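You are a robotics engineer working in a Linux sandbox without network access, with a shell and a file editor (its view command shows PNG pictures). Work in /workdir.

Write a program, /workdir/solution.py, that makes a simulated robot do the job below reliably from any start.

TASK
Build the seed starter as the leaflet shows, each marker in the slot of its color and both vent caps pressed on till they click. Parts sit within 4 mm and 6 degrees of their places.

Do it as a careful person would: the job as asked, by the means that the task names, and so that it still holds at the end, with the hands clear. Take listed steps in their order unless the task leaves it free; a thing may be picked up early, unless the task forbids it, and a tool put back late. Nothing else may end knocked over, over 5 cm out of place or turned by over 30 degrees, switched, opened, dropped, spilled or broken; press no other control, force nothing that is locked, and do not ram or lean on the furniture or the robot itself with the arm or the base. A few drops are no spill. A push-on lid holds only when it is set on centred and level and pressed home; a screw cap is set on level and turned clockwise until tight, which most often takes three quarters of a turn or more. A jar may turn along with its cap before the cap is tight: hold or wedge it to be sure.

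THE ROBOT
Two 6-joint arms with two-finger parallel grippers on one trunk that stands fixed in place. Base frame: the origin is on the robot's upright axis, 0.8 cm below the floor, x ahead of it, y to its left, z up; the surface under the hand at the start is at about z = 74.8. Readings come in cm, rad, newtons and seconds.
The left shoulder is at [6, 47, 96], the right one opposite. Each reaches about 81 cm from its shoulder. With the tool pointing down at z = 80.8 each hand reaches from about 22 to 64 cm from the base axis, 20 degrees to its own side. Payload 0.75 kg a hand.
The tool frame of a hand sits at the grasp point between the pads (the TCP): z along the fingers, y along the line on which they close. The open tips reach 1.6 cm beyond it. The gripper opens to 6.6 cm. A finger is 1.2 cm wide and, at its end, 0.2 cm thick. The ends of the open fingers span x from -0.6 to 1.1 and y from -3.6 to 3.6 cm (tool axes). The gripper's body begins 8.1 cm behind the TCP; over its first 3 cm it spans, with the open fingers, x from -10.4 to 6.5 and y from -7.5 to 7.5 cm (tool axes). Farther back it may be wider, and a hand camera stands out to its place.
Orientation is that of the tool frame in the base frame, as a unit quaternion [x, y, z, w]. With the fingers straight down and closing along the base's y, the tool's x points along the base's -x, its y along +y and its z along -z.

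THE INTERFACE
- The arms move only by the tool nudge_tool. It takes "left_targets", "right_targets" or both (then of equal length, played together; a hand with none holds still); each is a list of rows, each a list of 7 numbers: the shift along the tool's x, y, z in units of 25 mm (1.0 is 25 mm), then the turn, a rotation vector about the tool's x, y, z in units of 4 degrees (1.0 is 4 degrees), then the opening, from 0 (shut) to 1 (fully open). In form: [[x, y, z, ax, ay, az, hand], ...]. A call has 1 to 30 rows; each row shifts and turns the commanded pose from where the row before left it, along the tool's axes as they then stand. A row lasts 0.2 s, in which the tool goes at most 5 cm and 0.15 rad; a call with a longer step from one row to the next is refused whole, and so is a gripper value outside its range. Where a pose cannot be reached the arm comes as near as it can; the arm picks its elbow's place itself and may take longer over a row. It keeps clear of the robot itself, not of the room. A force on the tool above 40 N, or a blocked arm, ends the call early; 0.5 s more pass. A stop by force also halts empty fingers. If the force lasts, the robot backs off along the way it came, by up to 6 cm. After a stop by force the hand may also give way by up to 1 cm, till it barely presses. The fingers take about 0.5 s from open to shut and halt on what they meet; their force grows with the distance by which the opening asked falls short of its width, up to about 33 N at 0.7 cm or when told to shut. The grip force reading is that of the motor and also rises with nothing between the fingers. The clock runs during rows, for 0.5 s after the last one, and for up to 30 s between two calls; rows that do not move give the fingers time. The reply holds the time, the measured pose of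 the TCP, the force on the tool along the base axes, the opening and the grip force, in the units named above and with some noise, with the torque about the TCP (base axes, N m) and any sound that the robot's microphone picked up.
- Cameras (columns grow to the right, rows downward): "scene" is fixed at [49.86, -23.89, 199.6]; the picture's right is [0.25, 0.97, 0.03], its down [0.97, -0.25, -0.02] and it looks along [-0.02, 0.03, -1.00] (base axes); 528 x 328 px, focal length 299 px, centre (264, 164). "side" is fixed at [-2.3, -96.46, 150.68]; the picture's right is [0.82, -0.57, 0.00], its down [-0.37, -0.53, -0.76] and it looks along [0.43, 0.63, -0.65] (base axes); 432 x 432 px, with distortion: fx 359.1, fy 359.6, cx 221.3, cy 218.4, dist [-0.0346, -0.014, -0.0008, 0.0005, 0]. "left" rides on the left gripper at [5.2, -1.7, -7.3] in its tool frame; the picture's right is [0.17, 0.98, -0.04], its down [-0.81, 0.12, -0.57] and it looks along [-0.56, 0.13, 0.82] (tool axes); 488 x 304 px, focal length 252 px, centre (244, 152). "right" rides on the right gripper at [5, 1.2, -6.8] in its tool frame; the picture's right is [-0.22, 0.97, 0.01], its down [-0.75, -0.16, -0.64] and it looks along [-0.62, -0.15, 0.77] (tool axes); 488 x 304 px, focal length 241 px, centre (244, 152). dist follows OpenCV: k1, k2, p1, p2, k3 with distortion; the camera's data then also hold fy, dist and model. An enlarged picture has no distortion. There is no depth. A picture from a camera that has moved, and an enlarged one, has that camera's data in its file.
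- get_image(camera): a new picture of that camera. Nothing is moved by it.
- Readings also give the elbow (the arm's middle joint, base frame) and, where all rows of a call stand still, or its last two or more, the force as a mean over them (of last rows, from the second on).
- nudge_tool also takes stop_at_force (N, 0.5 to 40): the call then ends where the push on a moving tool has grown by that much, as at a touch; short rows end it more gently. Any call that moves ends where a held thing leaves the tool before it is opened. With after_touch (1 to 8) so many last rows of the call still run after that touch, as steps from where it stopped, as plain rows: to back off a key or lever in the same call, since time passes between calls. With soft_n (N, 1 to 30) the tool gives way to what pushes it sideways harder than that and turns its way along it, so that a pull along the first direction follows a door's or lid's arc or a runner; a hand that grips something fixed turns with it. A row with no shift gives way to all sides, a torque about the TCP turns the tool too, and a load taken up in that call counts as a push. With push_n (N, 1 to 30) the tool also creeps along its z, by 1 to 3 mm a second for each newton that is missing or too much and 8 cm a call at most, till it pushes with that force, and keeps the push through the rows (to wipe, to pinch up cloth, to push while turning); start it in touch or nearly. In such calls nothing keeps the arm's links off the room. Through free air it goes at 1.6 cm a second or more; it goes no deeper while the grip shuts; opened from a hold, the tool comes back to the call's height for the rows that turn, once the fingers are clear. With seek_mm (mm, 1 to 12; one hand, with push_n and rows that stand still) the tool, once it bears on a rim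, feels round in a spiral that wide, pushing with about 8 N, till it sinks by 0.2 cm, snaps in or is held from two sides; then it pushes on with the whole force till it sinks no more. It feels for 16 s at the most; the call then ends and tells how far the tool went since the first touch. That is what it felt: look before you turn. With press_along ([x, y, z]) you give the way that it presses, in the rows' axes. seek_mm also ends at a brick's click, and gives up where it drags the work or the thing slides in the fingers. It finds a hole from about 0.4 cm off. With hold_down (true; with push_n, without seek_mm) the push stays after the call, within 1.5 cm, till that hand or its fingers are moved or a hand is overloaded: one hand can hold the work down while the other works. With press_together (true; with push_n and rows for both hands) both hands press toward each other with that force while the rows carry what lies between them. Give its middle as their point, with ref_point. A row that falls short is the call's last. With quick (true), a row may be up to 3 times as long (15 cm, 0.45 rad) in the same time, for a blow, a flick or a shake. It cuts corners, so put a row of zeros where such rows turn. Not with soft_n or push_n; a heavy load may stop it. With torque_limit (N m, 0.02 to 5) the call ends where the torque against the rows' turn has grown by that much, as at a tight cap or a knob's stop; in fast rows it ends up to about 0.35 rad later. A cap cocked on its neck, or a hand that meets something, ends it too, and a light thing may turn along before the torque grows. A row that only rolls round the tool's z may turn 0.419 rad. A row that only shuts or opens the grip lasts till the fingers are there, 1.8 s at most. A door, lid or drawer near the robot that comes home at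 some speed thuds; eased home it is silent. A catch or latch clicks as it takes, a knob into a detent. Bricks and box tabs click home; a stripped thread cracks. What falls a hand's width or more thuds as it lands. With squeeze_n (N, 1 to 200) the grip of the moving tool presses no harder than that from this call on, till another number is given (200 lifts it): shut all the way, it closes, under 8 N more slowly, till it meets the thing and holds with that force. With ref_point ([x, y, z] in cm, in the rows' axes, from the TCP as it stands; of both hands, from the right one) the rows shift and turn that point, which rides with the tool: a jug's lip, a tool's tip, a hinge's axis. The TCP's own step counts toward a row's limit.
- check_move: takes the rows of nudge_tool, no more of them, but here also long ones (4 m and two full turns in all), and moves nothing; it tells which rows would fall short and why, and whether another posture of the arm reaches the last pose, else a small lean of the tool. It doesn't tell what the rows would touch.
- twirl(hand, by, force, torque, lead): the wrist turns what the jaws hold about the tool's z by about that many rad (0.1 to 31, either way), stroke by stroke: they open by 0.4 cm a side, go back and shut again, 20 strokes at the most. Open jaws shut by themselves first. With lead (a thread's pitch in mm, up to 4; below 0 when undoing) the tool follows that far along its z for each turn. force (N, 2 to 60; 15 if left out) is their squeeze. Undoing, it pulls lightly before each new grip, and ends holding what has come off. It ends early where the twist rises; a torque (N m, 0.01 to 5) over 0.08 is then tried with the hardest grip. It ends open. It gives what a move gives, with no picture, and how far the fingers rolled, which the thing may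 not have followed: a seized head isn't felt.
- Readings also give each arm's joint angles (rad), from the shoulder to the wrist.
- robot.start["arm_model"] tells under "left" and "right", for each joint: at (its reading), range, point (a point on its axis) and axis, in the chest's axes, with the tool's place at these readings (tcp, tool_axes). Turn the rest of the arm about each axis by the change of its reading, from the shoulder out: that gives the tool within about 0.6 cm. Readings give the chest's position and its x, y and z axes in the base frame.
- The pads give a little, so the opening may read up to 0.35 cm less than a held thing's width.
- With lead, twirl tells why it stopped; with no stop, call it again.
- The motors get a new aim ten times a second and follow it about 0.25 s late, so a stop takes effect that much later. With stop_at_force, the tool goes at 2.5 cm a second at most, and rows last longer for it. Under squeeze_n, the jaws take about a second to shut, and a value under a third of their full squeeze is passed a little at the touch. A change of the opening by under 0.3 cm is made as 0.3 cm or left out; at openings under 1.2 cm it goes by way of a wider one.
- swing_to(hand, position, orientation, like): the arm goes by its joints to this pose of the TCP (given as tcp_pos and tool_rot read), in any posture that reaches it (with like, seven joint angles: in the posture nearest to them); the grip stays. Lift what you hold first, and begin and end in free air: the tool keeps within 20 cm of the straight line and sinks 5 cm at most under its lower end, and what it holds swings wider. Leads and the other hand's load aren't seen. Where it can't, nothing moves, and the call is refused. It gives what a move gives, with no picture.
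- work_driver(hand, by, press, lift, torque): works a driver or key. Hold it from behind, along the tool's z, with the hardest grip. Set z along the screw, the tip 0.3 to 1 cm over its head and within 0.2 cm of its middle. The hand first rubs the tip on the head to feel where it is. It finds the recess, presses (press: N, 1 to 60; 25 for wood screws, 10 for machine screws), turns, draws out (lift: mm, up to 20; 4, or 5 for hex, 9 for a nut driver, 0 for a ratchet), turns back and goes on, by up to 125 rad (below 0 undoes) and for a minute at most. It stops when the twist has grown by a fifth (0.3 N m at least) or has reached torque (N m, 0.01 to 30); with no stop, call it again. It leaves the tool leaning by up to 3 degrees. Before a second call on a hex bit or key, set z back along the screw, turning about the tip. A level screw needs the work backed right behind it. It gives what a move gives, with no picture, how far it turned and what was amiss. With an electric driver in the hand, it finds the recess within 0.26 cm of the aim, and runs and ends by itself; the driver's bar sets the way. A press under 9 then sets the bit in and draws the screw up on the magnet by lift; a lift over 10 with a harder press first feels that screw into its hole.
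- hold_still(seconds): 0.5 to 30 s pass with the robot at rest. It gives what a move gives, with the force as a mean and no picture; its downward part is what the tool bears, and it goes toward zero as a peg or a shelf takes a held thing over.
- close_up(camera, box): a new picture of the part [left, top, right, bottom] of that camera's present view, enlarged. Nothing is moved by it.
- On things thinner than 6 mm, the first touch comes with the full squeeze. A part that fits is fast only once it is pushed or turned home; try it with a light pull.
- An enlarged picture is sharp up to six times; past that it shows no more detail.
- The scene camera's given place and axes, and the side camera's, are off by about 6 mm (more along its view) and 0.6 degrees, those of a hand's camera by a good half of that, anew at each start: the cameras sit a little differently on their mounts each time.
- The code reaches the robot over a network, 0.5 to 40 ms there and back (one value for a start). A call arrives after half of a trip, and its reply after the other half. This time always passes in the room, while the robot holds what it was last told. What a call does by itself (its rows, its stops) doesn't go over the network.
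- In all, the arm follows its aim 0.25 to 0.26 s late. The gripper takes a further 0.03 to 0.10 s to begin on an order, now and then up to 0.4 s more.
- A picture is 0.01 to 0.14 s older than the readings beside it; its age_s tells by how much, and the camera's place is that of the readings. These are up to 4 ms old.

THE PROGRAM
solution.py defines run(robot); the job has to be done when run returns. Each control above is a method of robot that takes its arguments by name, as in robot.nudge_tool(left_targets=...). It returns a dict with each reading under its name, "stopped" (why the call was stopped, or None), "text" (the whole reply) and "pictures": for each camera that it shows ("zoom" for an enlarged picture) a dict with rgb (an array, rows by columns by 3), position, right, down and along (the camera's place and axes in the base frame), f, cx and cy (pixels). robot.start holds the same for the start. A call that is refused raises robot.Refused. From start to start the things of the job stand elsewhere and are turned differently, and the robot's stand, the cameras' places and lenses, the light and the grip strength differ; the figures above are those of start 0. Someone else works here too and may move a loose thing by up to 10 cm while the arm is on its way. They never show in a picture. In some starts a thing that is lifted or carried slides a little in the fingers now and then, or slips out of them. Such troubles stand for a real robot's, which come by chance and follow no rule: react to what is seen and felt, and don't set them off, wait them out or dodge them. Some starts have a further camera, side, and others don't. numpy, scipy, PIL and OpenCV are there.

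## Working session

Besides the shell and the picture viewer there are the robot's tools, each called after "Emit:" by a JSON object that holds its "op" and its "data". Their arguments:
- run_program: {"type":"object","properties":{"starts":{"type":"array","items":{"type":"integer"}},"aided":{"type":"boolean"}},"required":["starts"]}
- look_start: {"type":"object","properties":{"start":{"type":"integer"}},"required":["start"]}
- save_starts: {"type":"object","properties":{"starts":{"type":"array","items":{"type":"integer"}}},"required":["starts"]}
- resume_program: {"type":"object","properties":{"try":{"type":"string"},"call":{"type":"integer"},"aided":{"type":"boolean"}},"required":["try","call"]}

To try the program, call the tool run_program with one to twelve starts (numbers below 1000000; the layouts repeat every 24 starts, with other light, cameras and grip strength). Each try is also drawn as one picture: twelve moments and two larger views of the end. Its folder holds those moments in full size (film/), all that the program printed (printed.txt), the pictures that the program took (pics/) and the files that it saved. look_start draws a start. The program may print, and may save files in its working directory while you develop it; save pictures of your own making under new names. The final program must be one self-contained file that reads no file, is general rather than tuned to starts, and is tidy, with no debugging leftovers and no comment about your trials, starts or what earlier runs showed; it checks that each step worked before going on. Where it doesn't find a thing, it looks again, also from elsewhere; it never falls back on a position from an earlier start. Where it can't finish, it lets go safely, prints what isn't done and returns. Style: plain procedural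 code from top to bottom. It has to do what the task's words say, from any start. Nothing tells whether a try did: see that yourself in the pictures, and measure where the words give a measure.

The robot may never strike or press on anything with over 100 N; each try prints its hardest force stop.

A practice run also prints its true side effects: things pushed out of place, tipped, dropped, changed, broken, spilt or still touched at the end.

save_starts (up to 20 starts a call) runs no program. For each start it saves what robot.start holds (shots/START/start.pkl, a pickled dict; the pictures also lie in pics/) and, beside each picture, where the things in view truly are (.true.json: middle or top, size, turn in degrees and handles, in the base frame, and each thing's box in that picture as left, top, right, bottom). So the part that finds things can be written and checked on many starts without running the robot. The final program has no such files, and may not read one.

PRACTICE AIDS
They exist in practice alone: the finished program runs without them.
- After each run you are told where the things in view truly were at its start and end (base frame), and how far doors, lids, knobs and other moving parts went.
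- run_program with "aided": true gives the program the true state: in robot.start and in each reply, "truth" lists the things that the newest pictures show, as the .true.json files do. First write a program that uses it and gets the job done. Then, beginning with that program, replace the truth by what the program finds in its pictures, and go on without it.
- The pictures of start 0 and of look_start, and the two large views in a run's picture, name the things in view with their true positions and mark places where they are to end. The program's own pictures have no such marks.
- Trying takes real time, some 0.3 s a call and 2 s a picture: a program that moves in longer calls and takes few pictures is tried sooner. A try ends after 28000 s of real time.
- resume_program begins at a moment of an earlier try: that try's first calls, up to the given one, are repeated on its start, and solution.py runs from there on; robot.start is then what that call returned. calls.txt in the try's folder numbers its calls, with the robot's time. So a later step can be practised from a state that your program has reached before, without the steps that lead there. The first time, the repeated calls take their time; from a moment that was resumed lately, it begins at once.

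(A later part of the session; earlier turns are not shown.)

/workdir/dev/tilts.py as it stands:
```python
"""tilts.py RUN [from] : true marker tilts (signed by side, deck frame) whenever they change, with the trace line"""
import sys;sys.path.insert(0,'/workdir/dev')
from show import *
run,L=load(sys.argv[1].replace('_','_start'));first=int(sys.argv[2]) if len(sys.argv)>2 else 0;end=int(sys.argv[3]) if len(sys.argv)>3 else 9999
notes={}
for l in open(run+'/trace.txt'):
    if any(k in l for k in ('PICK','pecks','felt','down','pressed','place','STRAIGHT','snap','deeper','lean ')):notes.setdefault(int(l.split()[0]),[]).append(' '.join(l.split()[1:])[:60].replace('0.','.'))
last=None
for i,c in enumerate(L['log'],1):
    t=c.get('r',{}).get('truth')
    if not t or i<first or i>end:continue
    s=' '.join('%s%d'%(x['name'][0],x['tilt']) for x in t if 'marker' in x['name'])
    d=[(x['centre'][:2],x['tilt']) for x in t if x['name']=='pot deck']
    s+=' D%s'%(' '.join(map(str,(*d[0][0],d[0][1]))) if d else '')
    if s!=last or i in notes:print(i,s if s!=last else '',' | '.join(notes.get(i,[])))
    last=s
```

```bash
cd /workdir && python3 dev/tilts.py 044_80 815 999; python3 dev/tilts.py 044_80 400 700 | grep -n -m1 -B8 -A8 "b9\|b1[01]"; python3 dev/tilts.py 044_82 715 770;
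```

```text
815 t6 s0 b10 c6 r6 D38.5 -0.2 0 
837 t6 s0 b10 c7 r6 D38.5 -0.2 0 pecks 7 bite [.12 -.07 -.58] [-7. 5. .]
838 t6 s0 b10 c6 r6 D38.5 -0.2 0 down [.21 -.16 .12] [-2. 4. 7.]
847 t6 s0 b10 c7 r6 D38.6 -0.3 0 pecks 2 bite [.12 -.12 -.] [-8. 7. 5.]
848 t6 s0 b10 c6 r6 D38.5 -0.2 0 pressed [.03 -.05 -.01] [-4. 4. 1.]
849 t7 s0 b10 c6 r6 D38.5 -0.2 0 pressed [-.11 -. -.09] [. -. 14.]
850 t7 s0 b10 c6 r7 D38.5 -0.2 0 TEXT heard: snap | pressed [-.09 .01 -.14] [2. -2. 18.]
851 t6 s0 b10 c6 r6 D38.5 -0.2 0 
854  place ok | PICK cap right [38. -18.] lean .13 w 2.95 to 0
875  pecks 3 bite [-. .15 -.36] [-3. -5. 2.]
876 t6 s0 b10 c7 r6 D38.6 -0.1 0 down [.17 .2 .12] [-2. -1. 8.]
877 t6 s0 b10 c7 r6 D38.6 -0.2 0 
878 t6 s6 b10 c6 r6 D38.5 -0.2 0 
886 t6 s6 b10 c6 r6 D38.6 -0.1 0 pecks 3 bite [.12 .26 -.24] [-5. -8. 3.]
887 t6 s6 b10 c6 r6 D38.5 -0.2 0 pressed [.09 .32 -.27] [1. 2. 9.]
888  TEXT heard: snap | pressed [.09 .3 -.38] [2. 1. 14.]
892  place ok
41-589 t8 s8 b8 c8 r0 D38.5 -0.4 0 
42-592 t8 s8 b8 c8 r1 D38.5 -0.4 0 
43-594 t8 s8 b8 c8 r0 D38.5 -0.4 0 
44-596 t8 s8 b8 c8 r1 D38.5 -0.4 1 pecks 2 bite [.44 -.09 -.01] [1. . 4.]
45-597 t8 s8 b8 c8 r1 D38.5 -0.4 0 
46-602 t8 s8 b8 c8 r0 D38.5 -0.4 0 
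47-603 t8 s8 b8 c8 r1 D38.5 -0.4 0 
48-604 t8 s8 b8 c8 r0 D38.5 -0.4 0 
49:607 t8 s8 b9 c8 r1 D38.5 -0.4 1 pecks 3 bite [.19 .03 -.05] [-6. -8. 3.]
50-608 t8 s8 b11 c8 r1 D38.5 -0.4 1 
51-609 t8 s8 b10 c8 r1 D38.5 -0.4 0 
52-613 t8 s8 b10 c8 r0 D38.5 -0.4 0 
53-614 t8 s8 b10 c8 r1 D38.5 -0.4 0 
54-615 t8 s8 b10 c8 r0 D38.5 -0.4 0 
55-618 t8 s8 b10 c8 r1 D38.5 -0.4 0 
56-624 t8 s8 b10 c8 r0 D38.5 -0.4 0 
57-625 t8 s8 b11 c8 r1 D38.5 -0.4 1 pecks 10 bite [.15 -.17 -.03] [-3. -4. 2.]
715 t6 s6 b6 c1 r2 D35.7 -6.0 0 
721  PICK dome right [66. -35.] lean .25 w 1.46 to 0
744 t6 s7 b6 c7 r7 D35.7 -6.0 0 pecks 6 bite [.21 -.01 -.24] [-4. -7. 2.]
745 t6 s6 b6 c6 r6 D35.8 -5.8 0 
746  felt [.82 -.45 -.14 -.02 -.03 .] [3. 3. 2.]
749 t6 s6 b6 c6 r6 D35.7 -5.8 0 
751  place ok
761  PICK cap right [45. -25.] lean .25 w 3.01 to 0
```

```bash
cd /workdir && ./mk && wc -l src/*.py && cat src/i_job.py
```

```text
   289 src/a_motion.py
   149 src/b_shapes.py
   213 src/c_vision.py
   260 src/d_survey.py
   378 src/e_plan.py
    53 src/f_travel.py
   241 src/g_look.py
   120 src/h_calib.py
   550 src/i_job.py
    15 src/y_run.py
   111 src/z_log.py
  2379 total
# ---------------------------------------------------------------- taking and setting parts

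SQUEEZE = {"pot": 20}
# How far above its seat a part may come to rest and still be in, how often it is tried in one grip, and the offsets of one try after another.
GAPS = {"leg": 0.4, "deck": 0.35, "pot": 2.6, "marker": 0.7, "dome": 0.22, "cap": 0.4}
TRIES = {"leg": 11, "deck": 11, "pot": 9, "marker": 17, "dome": 6, "cap": 11}
SCATTER = 0.1 * np.array([(0, 0), (0, 0), (1, 0), (-1, 0), (0, 0.8), (0, -0.8), (0, 0), (2, 0), (-2, 0), (1, 0.8), (-1, -0.8),
                          (-1, 0.8), (1, -0.8), (3, 0), (-3, 0), (0, 1.6), (0, -1.6)])
STIFFNESS = np.array([43, 280, 227, 10, 80, 10]) * 100.0


def spot(world, arm, thing, radius):
    """Measure a loose thing with the hand's camera. Tells whether it is there."""
    T, kind = thing["pose"], thing["kind"]
    round_one = kind in AMOUNTS and tilt_of(T) < 0.2
    rise, tilt = (radius, radius / 10) if thing.get("fallen") else (0.3 if kind in LARGE else 0.12, 0.006)
    slack = (radius, radius, rise, tilt, tilt, 0.002 if round_one else 0.08)
    picture, shape = look(world, arm)[0], shape_of(world, thing)
    if kind == "marker" and not is_lying(thing):
        found = locate_marker(picture, showing(world, thing), T, *((1.5, 1.5) if radius > 1 else (0, 0.75)))
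    else:
        turns = np.linspace(-0.04, 0.04, 5) * radius if kind in LARGE else (0.0,)
        found = locate_best(picture, shiny(shape) if radius < 1 else shape, T, slack, (radius / 3, radius), turns=turns,
                            pivot=pose(carry(T, (kind in ("pot", "marker")) * 4 * UP)))
    if found["share"] > 0.45:
        thing["pose"] = found["pose"]
    return found["share"] > 0.45


def discard(world, thing):
    world["vacant"].append(thing["pose"])
    forget(world, thing)


def examine(world, thing):
    """Have a hand look at a small fallen thing from the side, since its height and slant hardly show from above."""
    middle = middle_of(world, thing)
    views = np.array([hand_pose(middle[:3, 3], yaw, lean) @ pose((-1.5, 0, -8)) for yaw in np.arange(0, 6.2, 0.26) for lean in (0.2, 0.5)])
    views[:, 2, 3] += (1 - headroom(height_maps(world)[2], views, np.vstack([HAND_BODY, finger_points(FULL_OPENING)]))).clip(0)
    costs = np.array([strain(arm, views).clip(0, 5) + shortfall(arm, views) + abs(views[:, :3, 0] @ middle[:3, 2]) for arm in world["arms"]])
    arm, found = world["arms"][costs.min(1).argmin()], {"share": 0}
    arm["opening"] = FULL_OPENING
    if travel(world, arm, views[costs.min(0).argmin()]):
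        picture, ray = look(world, arm)[0], (world["scene"]["place"] - middle)[:3, 3]
        starts = [pose(ray / ray[2] * rise) @ middle @ swivel(pitch, 0) for rise in np.arange(-4, 1.6, 0.5)
                  for pitch in ((-0.4, -0.2, 0, 0.2, 0.4) if thing["kind"] == "marker" else (0,)) if middle[2, 3] + rise > world["table"] - 0.2]
        found = max((locate([picture], shape_of(world, thing), T @ inv(middle) @ thing["pose"], (0.25, 0.25, 0.3, 0.1, 0.1, 0.05), 0.5, pivot=pose(T[:3, 3]))
                     for T in starts), key=merit)
        _say('EXAMINE', _name(thing), found["share"], found["count"], carry(found["pose"], 2.8 * UP), tilt_of(found["pose"]))
    if found["share"] < 0.5:
        discard(world, thing)
        return
    thing["pose"] = found["pose"]
    keep_above_table(world, thing)
    world["things"] = [other for other in world["things"] if other is thing or other.get("colour", "") != thing.get("colour")]
    world["racked"] = [colour for colour in world["racked"] if colour != thing.get("colour")]


def holding(arm, give=0.6):
    return arm["width"] > max(arm["gauge"] - give, 0.25 * arm["gauge"])


def has_slid(arm):
    """Whether the load has moved in the fingers since it was measured, which shows in their opening."""
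    return bool(arm["load"]) and abs(arm["width"] - arm["width seen"]) > 0.015


def clicked(arm):
    return arm["sounds"][-1:] not in ([], ["pop"])


def inspect_load(world, arm, pictures, sunk=False):
    """Measure how the load sits in the fingers; from then on it hides what lies behind it in these pictures."""
    tool, shape = tool_at(arm), shiny((showing if sunk else shape_of)(world, arm["load"]))
    pinch, slack = tool @ pose(PINCH), np.array([0.08, 0.025, 0.06, 0.012, 0.05, 0.012])
    found = locate(pictures, shape, tool @ arm["hold"], slack, pivot=pinch)
    if arm["load"]["kind"] != "marker":
        slid = locate(pictures, shape, tool @ arm["hold"], 5 * slack, 1.2, np.arange(-0.4, 0.41, 0.05), 1, pinch)
        gain = 1.15 if arm["load"]["kind"] == "pot" else 1.4
        found = slid if slid["share"] > 0.65 and slid["count"] * slid["share"] > gain * found["count"] * found["share"] else found
    elif not sunk:
        swung = [locate(pictures, shape, pinch @ swivel(turn, 1) @ pose(-PINCH) @ arm["hold"], slack, pivot=pinch) for turn in np.arange(-0.56, 0.6, 0.08)]
        found = max([found] + [other for other in swung if merit(other) > 1.05 * merit(found) + 2], key=merit)
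    if found["share"] > 0.4:
        arm["hold"] = inv(tool) @ found["pose"]
    arm["width seen"] = arm["width"]
    for picture in pictures:
        hide(picture, shape, tool @ arm["hold"])


def relax(arm):
    """Let the motors aim at where the joints are, so that the hand presses on nothing."""
    arm["direction"] = 0
    send(arm, [arm["q"] + lead(arm, arm["q"], 0)] * 2)


def press(arm, force):
    """Aim the motors so far beyond where the joints are that the pinch bears down with this force."""
    nudged = carry_all(forward(arm, arm["q"] + 1e-3 * np.eye(6)), PINCH[None])[:, 0]
    give = -force * (nudged - carry(forward(arm, arm["q"]), PINCH))[:, 2] / 1e-3 / STIFFNESS
    aim = arm["q"] + lead(arm, arm["q"], np.clip(give / 0.004, -1, 1)) + give
    return send(arm, [*np.linspace(arm["aim"], aim, 7)[1:], aim])


def let_go(world, arm):
    """Open the jaws and back off; the load is noted where it was held. Jaws that are hemmed in are eased upward first."""
    thing, width = arm["load"], jaw_width(arm)
    relax(arm)
    if thing:
        thing["pose"], arm["load"] = tool_at(arm) @ arm["hold"], None
        world["things"].append(thing)
    for _ in range(3):
        set_grip(arm, width + 1.2)
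        if arm["width"] > arm["opening"] - 0.3:
            break
        set_grip(arm, arm["width"])
        glide(arm, raised(tool_at(arm), 1))
    glide(arm, tool_at(arm) @ HOVER)
    return thing


def side_views(world, arm, tool, asides):
    """Tool poses beside this one, from which the camera sees what is between the jaws from the side."""
    heights, points = height_maps(world)[1], hand_points(world, arm)
    views = [tool @ pose((0, aside, -abs(aside) / 3)) for aside in asides]
    views = [raised(view, max(0, 0.8 - headroom(heights, view, points))) for view in views]
    return [view for view in views if np.isfinite(strain(arm, view))] or [tool]


def pick(world, plan):
    arm, thing, grip = plan["arm"], plan["thing"], plan["grip"]
    arm["opening"] = min(plan["width"] + 1.8, FULL_OPENING)
    asides = (4, -4, 2, -2) if thing["kind"] == "marker" and not is_lying(thing) else ()
    if not travel(world, arm, side_views(world, arm, thing["pose"] @ grip @ HOVER, asides)[0]):
        return False
    for distance, radius in ((1.8, 2.0), (0.0, 0.5)):
        if not spot(world, arm, thing, radius):
            world["vacant"].append(thing["pose"])
            if not (built_on(world, thing) or thing.get("fallen")):
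                forget(world, thing)
            return False
        if asides and distance:
            glide(arm, thing["pose"] @ grip @ HOVER)
        settle(arm, thing["pose"] @ grip @ pose(-distance * UP), 0.2 + distance / 10)
    if thing["kind"] == "marker" and is_lying(thing):
        press(arm, 4)
    set_grip(arm, 0.0, SQUEEZE.get(thing["kind"], 200))
    arm["gauge"] = plan["width"]
    if not holding(arm) or arm["width"] > arm["gauge"] + 0.3:
        let_go(world, arm)
        return False
    hold = inv(tool_at(arm)) @ thing["pose"]
    arm.update(load=thing, sounds=[], hold=pose(-carry(hold @ grip, PINCH) * [0, 1, 0]) @ hold)
    forget(world, thing)
    thing["fallen"] = False
    world["racked"] = [colour for colour in world["racked"] if colour != thing.get("colour")]
    return True


def best_turn(world, arm, T, lift):
    """Among the poses that are like T for the load, the one to which this arm can best bring it as it is held."""
    options = T @ symmetries(arm["load"]["kind"])
    poses = options @ inv(arm["hold"])
    cost = hand_cost(arm, height_maps(world), poses, arm["gauge"] + 0.8, lift).clip(0, 20) + 20 * shortfall(arm, poses)
    return options[(cost + size(turn_of(inv(tool_at(arm)) @ poses)) / 10).argmin()]


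def set_down(world, arm, T):
    """Stand the load on the table."""
    T = best_turn(world, arm, T, 3)
    if not (travel(world, arm, raised(T, 1.5) @ inv(arm["hold"])) and holding(arm, np.inf)):
        return False
    inspect_load(world, arm, look(world, arm))
    settle(arm, raised(T, 1) @ inv(arm["hold"]), 0.3)
    shift(arm, -(gap_to(arm, T) + 0.25) * UP)
    _say('   set', gap_to(arm, T), arm["force"].round())
    let_go(world, arm)["pose"] = T
    return True


def mouth_shape(world, thing):
    makers = {"leg": socket_shape, "pot": hole_shape, "cap": ring_shape}
    shape = slot_shape(thing["colour"]) if thing["kind"] == "marker" else makers[thing["kind"]]()
    return moved(shape, flat(0, 0, -SEATS[thing["kind"]][2] * world["scale"]), world["scale"])


def spot_host(world, picture, host, seat):
    """Measure with a hand's camera the part that has this seat. Gives its level pose as that arm sees it, or None."""
    T = pose_of(host)
    hide_built(world, picture, host)
    found = locate_best(picture, with_pots(world, host), T, (1, 1, 0.2, 0.008, 0.008, 0.03), (0, 0.6, 1.5), pivot=T @ pose(seat[:3, 3]))
    return flat(*carry(found["pose"], seat[:3, 3]), yaw_of(found["pose"])) @ pose(-seat[:3, 3]) if found["share"] > 0.4 else None


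def seat_from_hand(world, arm, host, seat, sunk=False):
    """Measure a small load and its seat with the hand's camera. Gives the seat's pose as this arm sees it, or None."""
    thing = arm["load"]
    wide, near = look(world, arm, carry(pose_of(host) @ seat, (SEATS[thing["kind"]][3] + 0.8) * UP))
    unscreened = dict(near, screens=[])
    inspect_load(world, arm, [wide, near], sunk)
    T = spot_host(world, wide, host, seat)
    if T is None:
        return None
    put(host, raised(T, (pose_of(host) - T)[2, 3]))
    hide_built(world, near, host)
    mouth = mouth_shape(world, thing)
    found = locate([near], mouth, T @ seat, (0.1, 0.1, 0.04, 0.001, 0.001, 0.003))
    target = found["pose"] if found["share"] > 0.5 else T @ seat
    gaping = sunk and thing["kind"] == "marker" and locate([unscreened], mouth[-1:], target, [0.001] * 6)["share"] > 0.6
    return None if gaping else target


def scout(world, plan):
    """A large part will hide its seat from the hand that holds it, so that hand has a look at the seat beforehand."""
    arm, host = plan["arm"], host_for(world, plan["thing"]["kind"])
    views = raised(plan["place"] @ symmetries(plan["thing"]["kind"]) @ plan["grip"], 2) @ HOVER
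    view = views[strain(arm, views).argmin()]
    view = next((T for T in (view @ pose((4, 0, -5)), view @ pose((2, 0, -2))) if np.isfinite(strain(arm, T))), view)
    T = spot_host(world, look(world, arm)[0], host, np.eye(4)) if travel(world, arm, view) else None
    arm["offset"] = np.eye(4) if T is None else T @ inv(pose_of(host))


def seat_from_above(world, arm, host, seat):
    """Measure a large load, and make sure from above that its seat has stayed. Gives the seat's pose as this arm sees it, or None."""
    inspect_load(world, arm, look(world, arm))
    held, before = tool_at(arm) @ arm["hold"], pose_of(host)
    picture = look_down(world, arm, before[:3, 3])
    hide(picture, [dict(part, corners=part["corners"] * 1.04) for part in shape_of(world, arm["load"])], held)
    if not recheck(world, picture, host):
        return None
    if apart(before, pose_of(host)) < (0.8 if host["kind"] == "deck" else 0.4):
        put(host, before)
    return arm["offset"] @ pose_of(host) @ seat


def seat_through_dome(world, arm, host, seat):
    """Measure the held dome and, through it, the rims of the pots. Gives the seat's pose as this arm sees it."""
    picture = look(world, arm)[0]
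    veiled = dict(picture, screens=list(picture["screens"]), tones={tone: 4 * likeness(picture, tone) for tone in ("clay", "dark")})
    inspect_load(world, arm, [picture])
    hide(veiled, [part for part in shape_of(world, arm["load"]) if part["tone"] == "green"], tool_at(arm) @ arm["hold"])
    found = locate_best(veiled, pot_rims(world, host), arm["offset"] @ pose_of(host), (0.4, 0.4, 0.05, 0.002, 0.002, 0.002), (0, 0.7))
    if found["share"] > 0.25:
        arm["offset"] = found["pose"] @ inv(pose_of(host))
    return arm["offset"] @ pose_of(host) @ seat


def gap_to(arm, target):
    return (tool_at(arm) @ arm["hold"] - target)[2, 3]


def feel_in(arm, force):
    """Push down and feel around until the load sinks into its seat."""
    send(arm, [arm["aim"]] * 3, push_n=force, seek_mm=3, press_along=(-tool_at(arm)[2, :3]).tolist())


def miss_of(arm, target):
    return twist(inv(target) @ tool_at(arm) @ arm["hold"])


def home_in(world, arm, foot, mouth, tolerance):
    """Bring the foot, a pose in the tool's frame, a little way through the mouth.

    The hand comes down again and again along one slanting way, on which no joint turns back, till it stops right over the mouth.
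    """
    goal = mouth @ inv(foot)
    reach = carry(goal, -arm["links"][2] * UP) - arm["shoulder"]
    outward = unit(reach * [1, 1, 0])
    sinking = outward * max(0, reach[2]) / size(reach[:2]) - UP
    way, drift = sinking + (outward + np.cross(UP, outward)) / 3, sinking + 0.12 * outward
    if not step_over(world, arm, pose(-1.3 * sinking) @ goal):
        return False
    for attempt, height in enumerate([0.8] + [0.35] * 11):
        start, *path = (angles_for(arm, pose(-height * drift - back * way) @ goal) for back in (0, 0.5, 1, 1, 0.67, 0.33, 0))
        if has_slid(arm) or not follow(arm, path, start=start):
            return False
        left = (tool_at(arm) @ foot - mouth)[:3, 3]
        if size(left + left[2] * drift) < tolerance + 0.005 * attempt and 0.1 < left[2] < 0.6:
            done = shift(arm, (left[2] + 0.55) * sinking)
            _say('   pecks', attempt + 1, 'bite', twist(inv(mouth) @ tool_at(arm) @ foot)[:3], arm["force"].round())
            return done
        if attempt > 1 and size(left) > 1.2:
            break
    _say('   NOT HOMED', attempt, left)
    return False


def lower_into(world, arm, target):
    """Set the load into its seat; if it lands on the rim, feel for the way in. Tells whether it is down."""
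    kind = arm["load"]["kind"]
    depth = SEATS[kind][3] * world["scale"]
    if kind == "dome":
        over = home_in(world, arm, arm["hold"], raised(target, MARKER_HEIGHT * world["scale"] + 0.4), 0.12)
    else:
        over = step_over(world, arm, raised(target, APPROACH[kind]) @ inv(arm["hold"]))
    if not (over and home_in(world, arm, arm["hold"], raised(target, depth), 0.15 if kind == "pot" else 0.055)):
        return False
    if kind == "pot":
        depth -= 0.4
        glide(arm, raised(target, depth - 1.1) @ inv(arm["hold"]), stride=0.7, touching=True)
        _say('   deeper', miss_of(arm, target)[:3], arm["force"].round())
    if gap_to(arm, target) < depth - 0.25:
        glide(arm, raised(target, DROP.get(kind, 0) - 0.4) @ inv(arm["hold"]), stride=0.7, touching=True)
        _say('   down', miss_of(arm, target)[:3], arm["force"].round())
    for attempt in range(0 if kind in ("pot", "marker") else 3):
        level = gap_to(arm, target)
        if holding(arm) and not clicked(arm) and level > GAPS[kind]:
            feel_in(arm, 10)
            _say('   felt', miss_of(arm, target), arm["force"].round())
            if gap_to(arm, target) > level - 0.15:
                break
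    return clicked(arm) or gap_to(arm, target) < GAPS[kind]


def lookout(world, arm, host, seat):
    """A tool pose near the seat at which the load leaves the seat, or the part that has it, in view."""
    thing, target = arm["load"], pose_of(host) @ seat
    goal = raised(target, APPROACH[thing["kind"]]) @ inv(arm["hold"])
    x, y = np.mgrid[-7:7.1, -7:7.1:0.5].reshape(2, -1)
    offsets = carry(swivel(yaw_of(target)), np.c_[x, y, 0 * x])
    options = flat(*offsets.T) @ goal
    cost = strain(arm, options).clip(0, 4) / 4 + shortfall(arm, options) + 0.5 * failed_near(arm, options, 1.5)
    if thing["kind"] in LARGE:
        cost += size(offsets - 7 * unit((arm["shoulder"] - goal[:3, 3]) * [1, 1, 0])) / 10 - size(offsets).clip(0, 7) / 5
    else:
        view = dict(arm["view"], screens=[])
        hide(view, finger_shape(arm["gauge"], 7.5) + moved(shape_of(world, thing), arm["hold"]), np.eye(4))
        pixels = project(view, carry_all(inv(options) @ target, np.vstack([part["corners"][::3] for part in mouth_shape(world, thing)])))
        shown = np.all([within(view, pixels, 15)] + [outside(screen, pixels) > 6 for screen in view["screens"]], axis=0)
        cost += 0.08 * size(offsets) - shown.mean(1) - 0.05 * (thing["kind"] == "marker") * np.sign(seat[1, 3]) * offsets @ pose_of(host)[:3, 1]
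    goal = options[cost.argmin()]
    return raised(goal, max(0, 0.8 - headroom(height_maps(world)[1], goal, hand_points(world, arm))))


def line_up(world, arm, host, seat):
    """Hold the load near its seat and measure both. Gives the seat's pose as this arm sees it, or None."""
    target, measure = None, seat_from_above if arm["load"]["kind"] in LARGE else seat_from_hand
    for _ in range(3):
        before = pose_of(host) @ seat @ inv(arm["hold"])
        if not (holding(arm) and step_over(world, arm, lookout(world, arm, host, seat))):
            return None
        target = measure(world, arm, host, seat)
        if target is None:
            arm["failures"].append(tool_at(arm))
            recheck(world, look_down(world, arm, pose_of(host)[:3, 3]), host, 12)
        elif apart(before, target @ inv(arm["hold"])) < 1:
            break
    if target is not None and arm["load"]["kind"] == "dome":
        near = all(step_over(world, arm, raised(target, height) @ inv(arm["hold"])) for height in (APPROACH["dome"], APPROACH["dome"] - 1.2))
        target = seat_through_dome(world, arm, host, seat) if near else None
    return target


def fits(kind, miss):
    """Whether a part at this pose, relative to its seat, is down in it."""
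    edge = 10 * tilt_of(miss) if kind in LARGE else 0
    return (size(carry(miss, SEATS[kind][3] * UP)[:2]) < (0.5 if kind in ("marker", "cap") else 0.9)
            and miss[2, 3] + edge < (0.42 if kind in LARGE else 0.7) and tilt_of(miss) < 0.2)


def is_seated(world, arm, host, seat, target):
    """Before letting go, make sure by sight that the load is down in its seat, or for a pot, that it will drop into it."""
    kind = arm["load"]["kind"]
    if kind in ("deck", "pot"):
        inspect_load(world, arm, look(world, arm), sunk=True)
    elif kind == "dome":
        target = seat_through_dome(world, arm, host, seat)
    elif kind == "marker":
        target = seat_from_hand(world, arm, host, seat, sunk=True)
    else:
        return True
    _say('   seated', target is not None and miss_of(arm, target))
    return target is not None and fits(kind, inv(raised(target, 2 * DROP.get(kind, 0))) @ tool_at(arm) @ arm["hold"])


def gapes(world, picture, thing, T):
    """Whether the seat at T shows the edges that this part would hide if it were in."""
    mouth = mouth_shape(world, thing)
    T = locate([picture], mouth, T, (0.1, 0.1, 0.04, 0.001, 0.001, 0.003))["pose"]
    _, pixels, normals, pieces = trace(picture, mouth, T, 2)
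    behind = np.any([outside(silhouette(picture, T, part["corners"]), pixels) < -2 for part in showing(world, thing)], axis=0)
    if behind.sum() < 3:
        return True
    gaps, falls = find_edges(picture, mouth, pixels[behind], normals[behind], pieces[behind], 2)
    return np.mean((falls > SHARP_EDGE) & (abs(gaps) < 1.5)) > 0.55


def confirm(world, arm, thing, host, seat):
    """Measure a part that the hand has let go, if need be from more sides. Tells whether it is in this seat.

    Legs and caps may hardly show against what is behind them; then it is enough that their seat is covered.
    """
    kind, shape, slack = thing["kind"], shiny(showing(world, thing)), (0.3, 0.3, 0.3, 0.04, 0.04, 0.04)
    for view in side_views(world, arm, tool_at(arm), (5, -5, -2.5, 2.5) if kind == "marker" else (0, 3.5, -3.5)):
        if apart(view, tool_at(arm)) > 1 and not glide(arm, view):
            continue
        picture = look(world, arm)[0]
        unscreened = dict(picture, screens=list(picture["screens"]))
        found = max((locate_best(picture, shape, thing["pose"] @ swivel(turn, 0), slack, (0, 0.7, 1.5, 3) if kind in LARGE else (0, 0.7))
                     for turn in ((0, -0.08, 0.08) if kind == "marker" else (0,))), key=merit)
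        hide(picture, shape, found["pose"])
        T = arm["offset"] @ pose_of(host) if kind in LARGE else spot_host(world, picture, host, seat)
        if T is not None:
            miss = inv(T @ seat) @ found["pose"]
            _say('   confirm', found["share"], miss[:3, 3], tilt_of(miss))
            seen = found["share"] > 0.52 and fits(kind, miss)
            if not gapes(world, unscreened, thing, T @ seat) if kind in ("leg", "cap") else seen:
                thing["pose"] = found["pose"] if seen else raised(T @ seat, 0.2)
                return True
    return False


def press_home(world, arm, cap, host, seat):
    """Press a cap with the shut fingertips. Tells whether it has clicked and has not popped off again."""
    opening, lookout_pose = arm["opening"], tool_at(arm)
    for _ in range(3):
        tip = np.array([0.3 - np.clip(5 * lookout_pose[2, 0], -0.5, 0.5), 0, 1.6])
        top = pose(carry(cap["pose"], 1.37 * world["scale"] * UP))
        set_grip(arm, 0.0)
        if home_in(world, arm, pose(tip, -turn_of(lookout_pose)), top, 0.1):
            for force in (8, 13, 18, 23, 28, 32):
                if (force > 8 and clicked(arm)) or not press(arm, force) or carry(tool_at(arm), tip)[2] < top[2, 3] - 1.1:
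                    break
                _say('   pressed', carry(tool_at(arm), tip) - top[:3, 3], arm["force"].round())
        relax(arm)
        glide(arm, raised(tool_at(arm), 1.5))
        arm["opening"] = opening
        glide(arm, lookout_pose)
        if not confirm(world, arm, cap, host, seat) or clicked(arm):
            break
    return clicked(arm)


def note_fall(world, thing):
    thing["fallen"] = True
    world["dropped"].add(thing["kind"])


def place(world, arm, number):
    """Build the load into the seat with this number. Tells whether that worked."""
    thing, kind = arm["load"], arm["load"]["kind"]
    host, hold, misses = host_for(world, kind), arm["hold"], 0
    for x, y in SCATTER[:TRIES[kind]]:
        frame = raised(pose_of(host), DROP.get(kind, 0))
        seat = inv(frame) @ best_turn(world, arm, frame @ seat_poses(world, kind)[number], APPROACH[kind])
        target = line_up(world, arm, host, seat)
        if target is None:
            misses += 1
            if misses > 2 or not (holding(arm) and find_stack(world, overview(world))):
                return False
            continue
        if (lower_into(world, arm, target @ flat(x, y, 0)) and is_seated(world, arm, host, seat, target)) or not holding(arm):
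            let_go(world, arm)
            if kind in DROP:
                thing["pose"] = target
            done = (confirm(world, arm, thing, host, seat) or clicked(arm)) and (kind != "cap" or press_home(world, arm, thing, host, seat))
            if not done:
                note_fall(world, thing)
            elif suits(thing, number):
                thing.update(host=host, seat=seat, number=number)
            return done
        arm["failures"].append(target @ inv(arm["hold"]))
        met_marker = kind == "dome" and 1.5 < gap_to(arm, target) < MARKER_HEIGHT
        relax(arm)
        glide(arm, raised(tool_at(arm), max(0, APPROACH[kind] - gap_to(arm, target))), stride=0.9)
        inspect_load(world, arm, look(world, arm))
        if met_marker or (kind in ("pot", *LARGE) and apart(hold, arm["hold"]) > 2.5):
            break
    return False


def put_back(world, arm):
    """Stand whatever the hand still holds on the nearest free spot."""
    if arm["load"] and holding(arm, np.inf):
        maps = height_maps(world)
        spots = free_spots(world, arm["load"], maps)
        poses = spots[:, None] @ symmetries(arm["load"]["kind"]) @ inv(arm["hold"])
        cost = hand_cost(arm, maps, poses, arm["gauge"] + 1.8, 3).min(1).clip(0, 20) + size((spots - tool_at(arm))[:, :2, 3]) / 30
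        if len(spots) and set_down(world, arm, spots[cost.argmin()]):
            return
        if holding(arm, np.inf):
            send(arm, [angles_for(arm, raised(tool_at(arm), world["table"] + 2 - tool_at(arm)[2, 3]))], stop_at_force=12)
    if arm["load"]:
        note_fall(world, let_go(world, arm))


def slide(world, arm, way):
    """Draw the load over the table, and on by as much as the soft arm has fallen short."""
    done = follow(arm, paced(arm, np.array([tool_at(arm), *(raised(way[1:], 0.25) @ inv(arm["hold"]))]), 0.9), touching=True)
    if done:
        shift(arm, ((way[-1] - tool_at(arm) @ arm["hold"])[:3, 3] * [1, 1, 0]).clip(-1.2, 1.2))
    _say('   slid', twist(inv(way[-1]) @ tool_at(arm) @ arm["hold"]), arm["force"].round())
    glide(arm, raised(tool_at(arm), -0.3), touching=True)
    thing = let_go(world, arm)
    thing["pose"] = flat(*thing["pose"][:2, 3], world["table"], yaw_of(thing["pose"]))
    survey(world, overview(world))
    return done


def carry_out(world, plan):
    arm = plan["arm"]
    if plan["thing"]["kind"] in LARGE and "number" in plan:
        scout(world, plan)
    if not pick(world, plan):
        arm["failures"].append(plan["thing"]["pose"] @ plan["grip"])
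        return False
    if "way" in plan:
        return slide(world, arm, plan["way"])
    T = plan["thing"]["pose"]
    done = glide(arm, pose(2.6 * (T[:3, 2] if tilt_of(T) < 1.2 else UP)) @ tool_at(arm), stride=0.9)
    if done:
        inspect_load(world, arm, look(world, arm))
        done = place(world, arm, plan["number"]) if "number" in plan else set_down(world, arm, plan["place"])
    if not done:
        put_back(world, arm)
    return done


def fill_seats(world, kind):
    """Build in parts of a kind until all are in or something goes wrong."""
    sited = kind not in ("leg", "deck")
    for _ in range(24):
        plan = None if sited else plan_site(world)
        sited = not plan
        plan = plan or plan_next(world, kind)
        if not (plan and carry_out(world, plan) and open_seats(world, kind)):
            return


def due(world):
    """The kinds of parts that are still to be built in, in their order."""
    return [kind for kind in SEATS if open_seats(world, kind)]


def build(world):
    """Work through the leaflet. Before each step and after each mishap, look everything over anew."""
    rounds = dict.fromkeys(SEATS, 0)
    while due(world) and rounds[due(world)[0]] < 10:
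        survey(world, overview(world))
        for thing in loose(world, "marker", *AMOUNTS):
            if thing.get("fallen") and thing["kind"] not in due(world)[1:] and (thing["kind"] != "marker" or is_lying(thing)):
                examine(world, thing)
        kind = due(world)[0]
        rounds[kind] += 1
        if rounds[kind] % 3 == 0:
            look_around(world, kind if all_of(world, "reservoir") else "reservoir")
        if world["stack seen"] and all_of(world, SEATS[kind][0]):
            fill_seats(world, kind)
```

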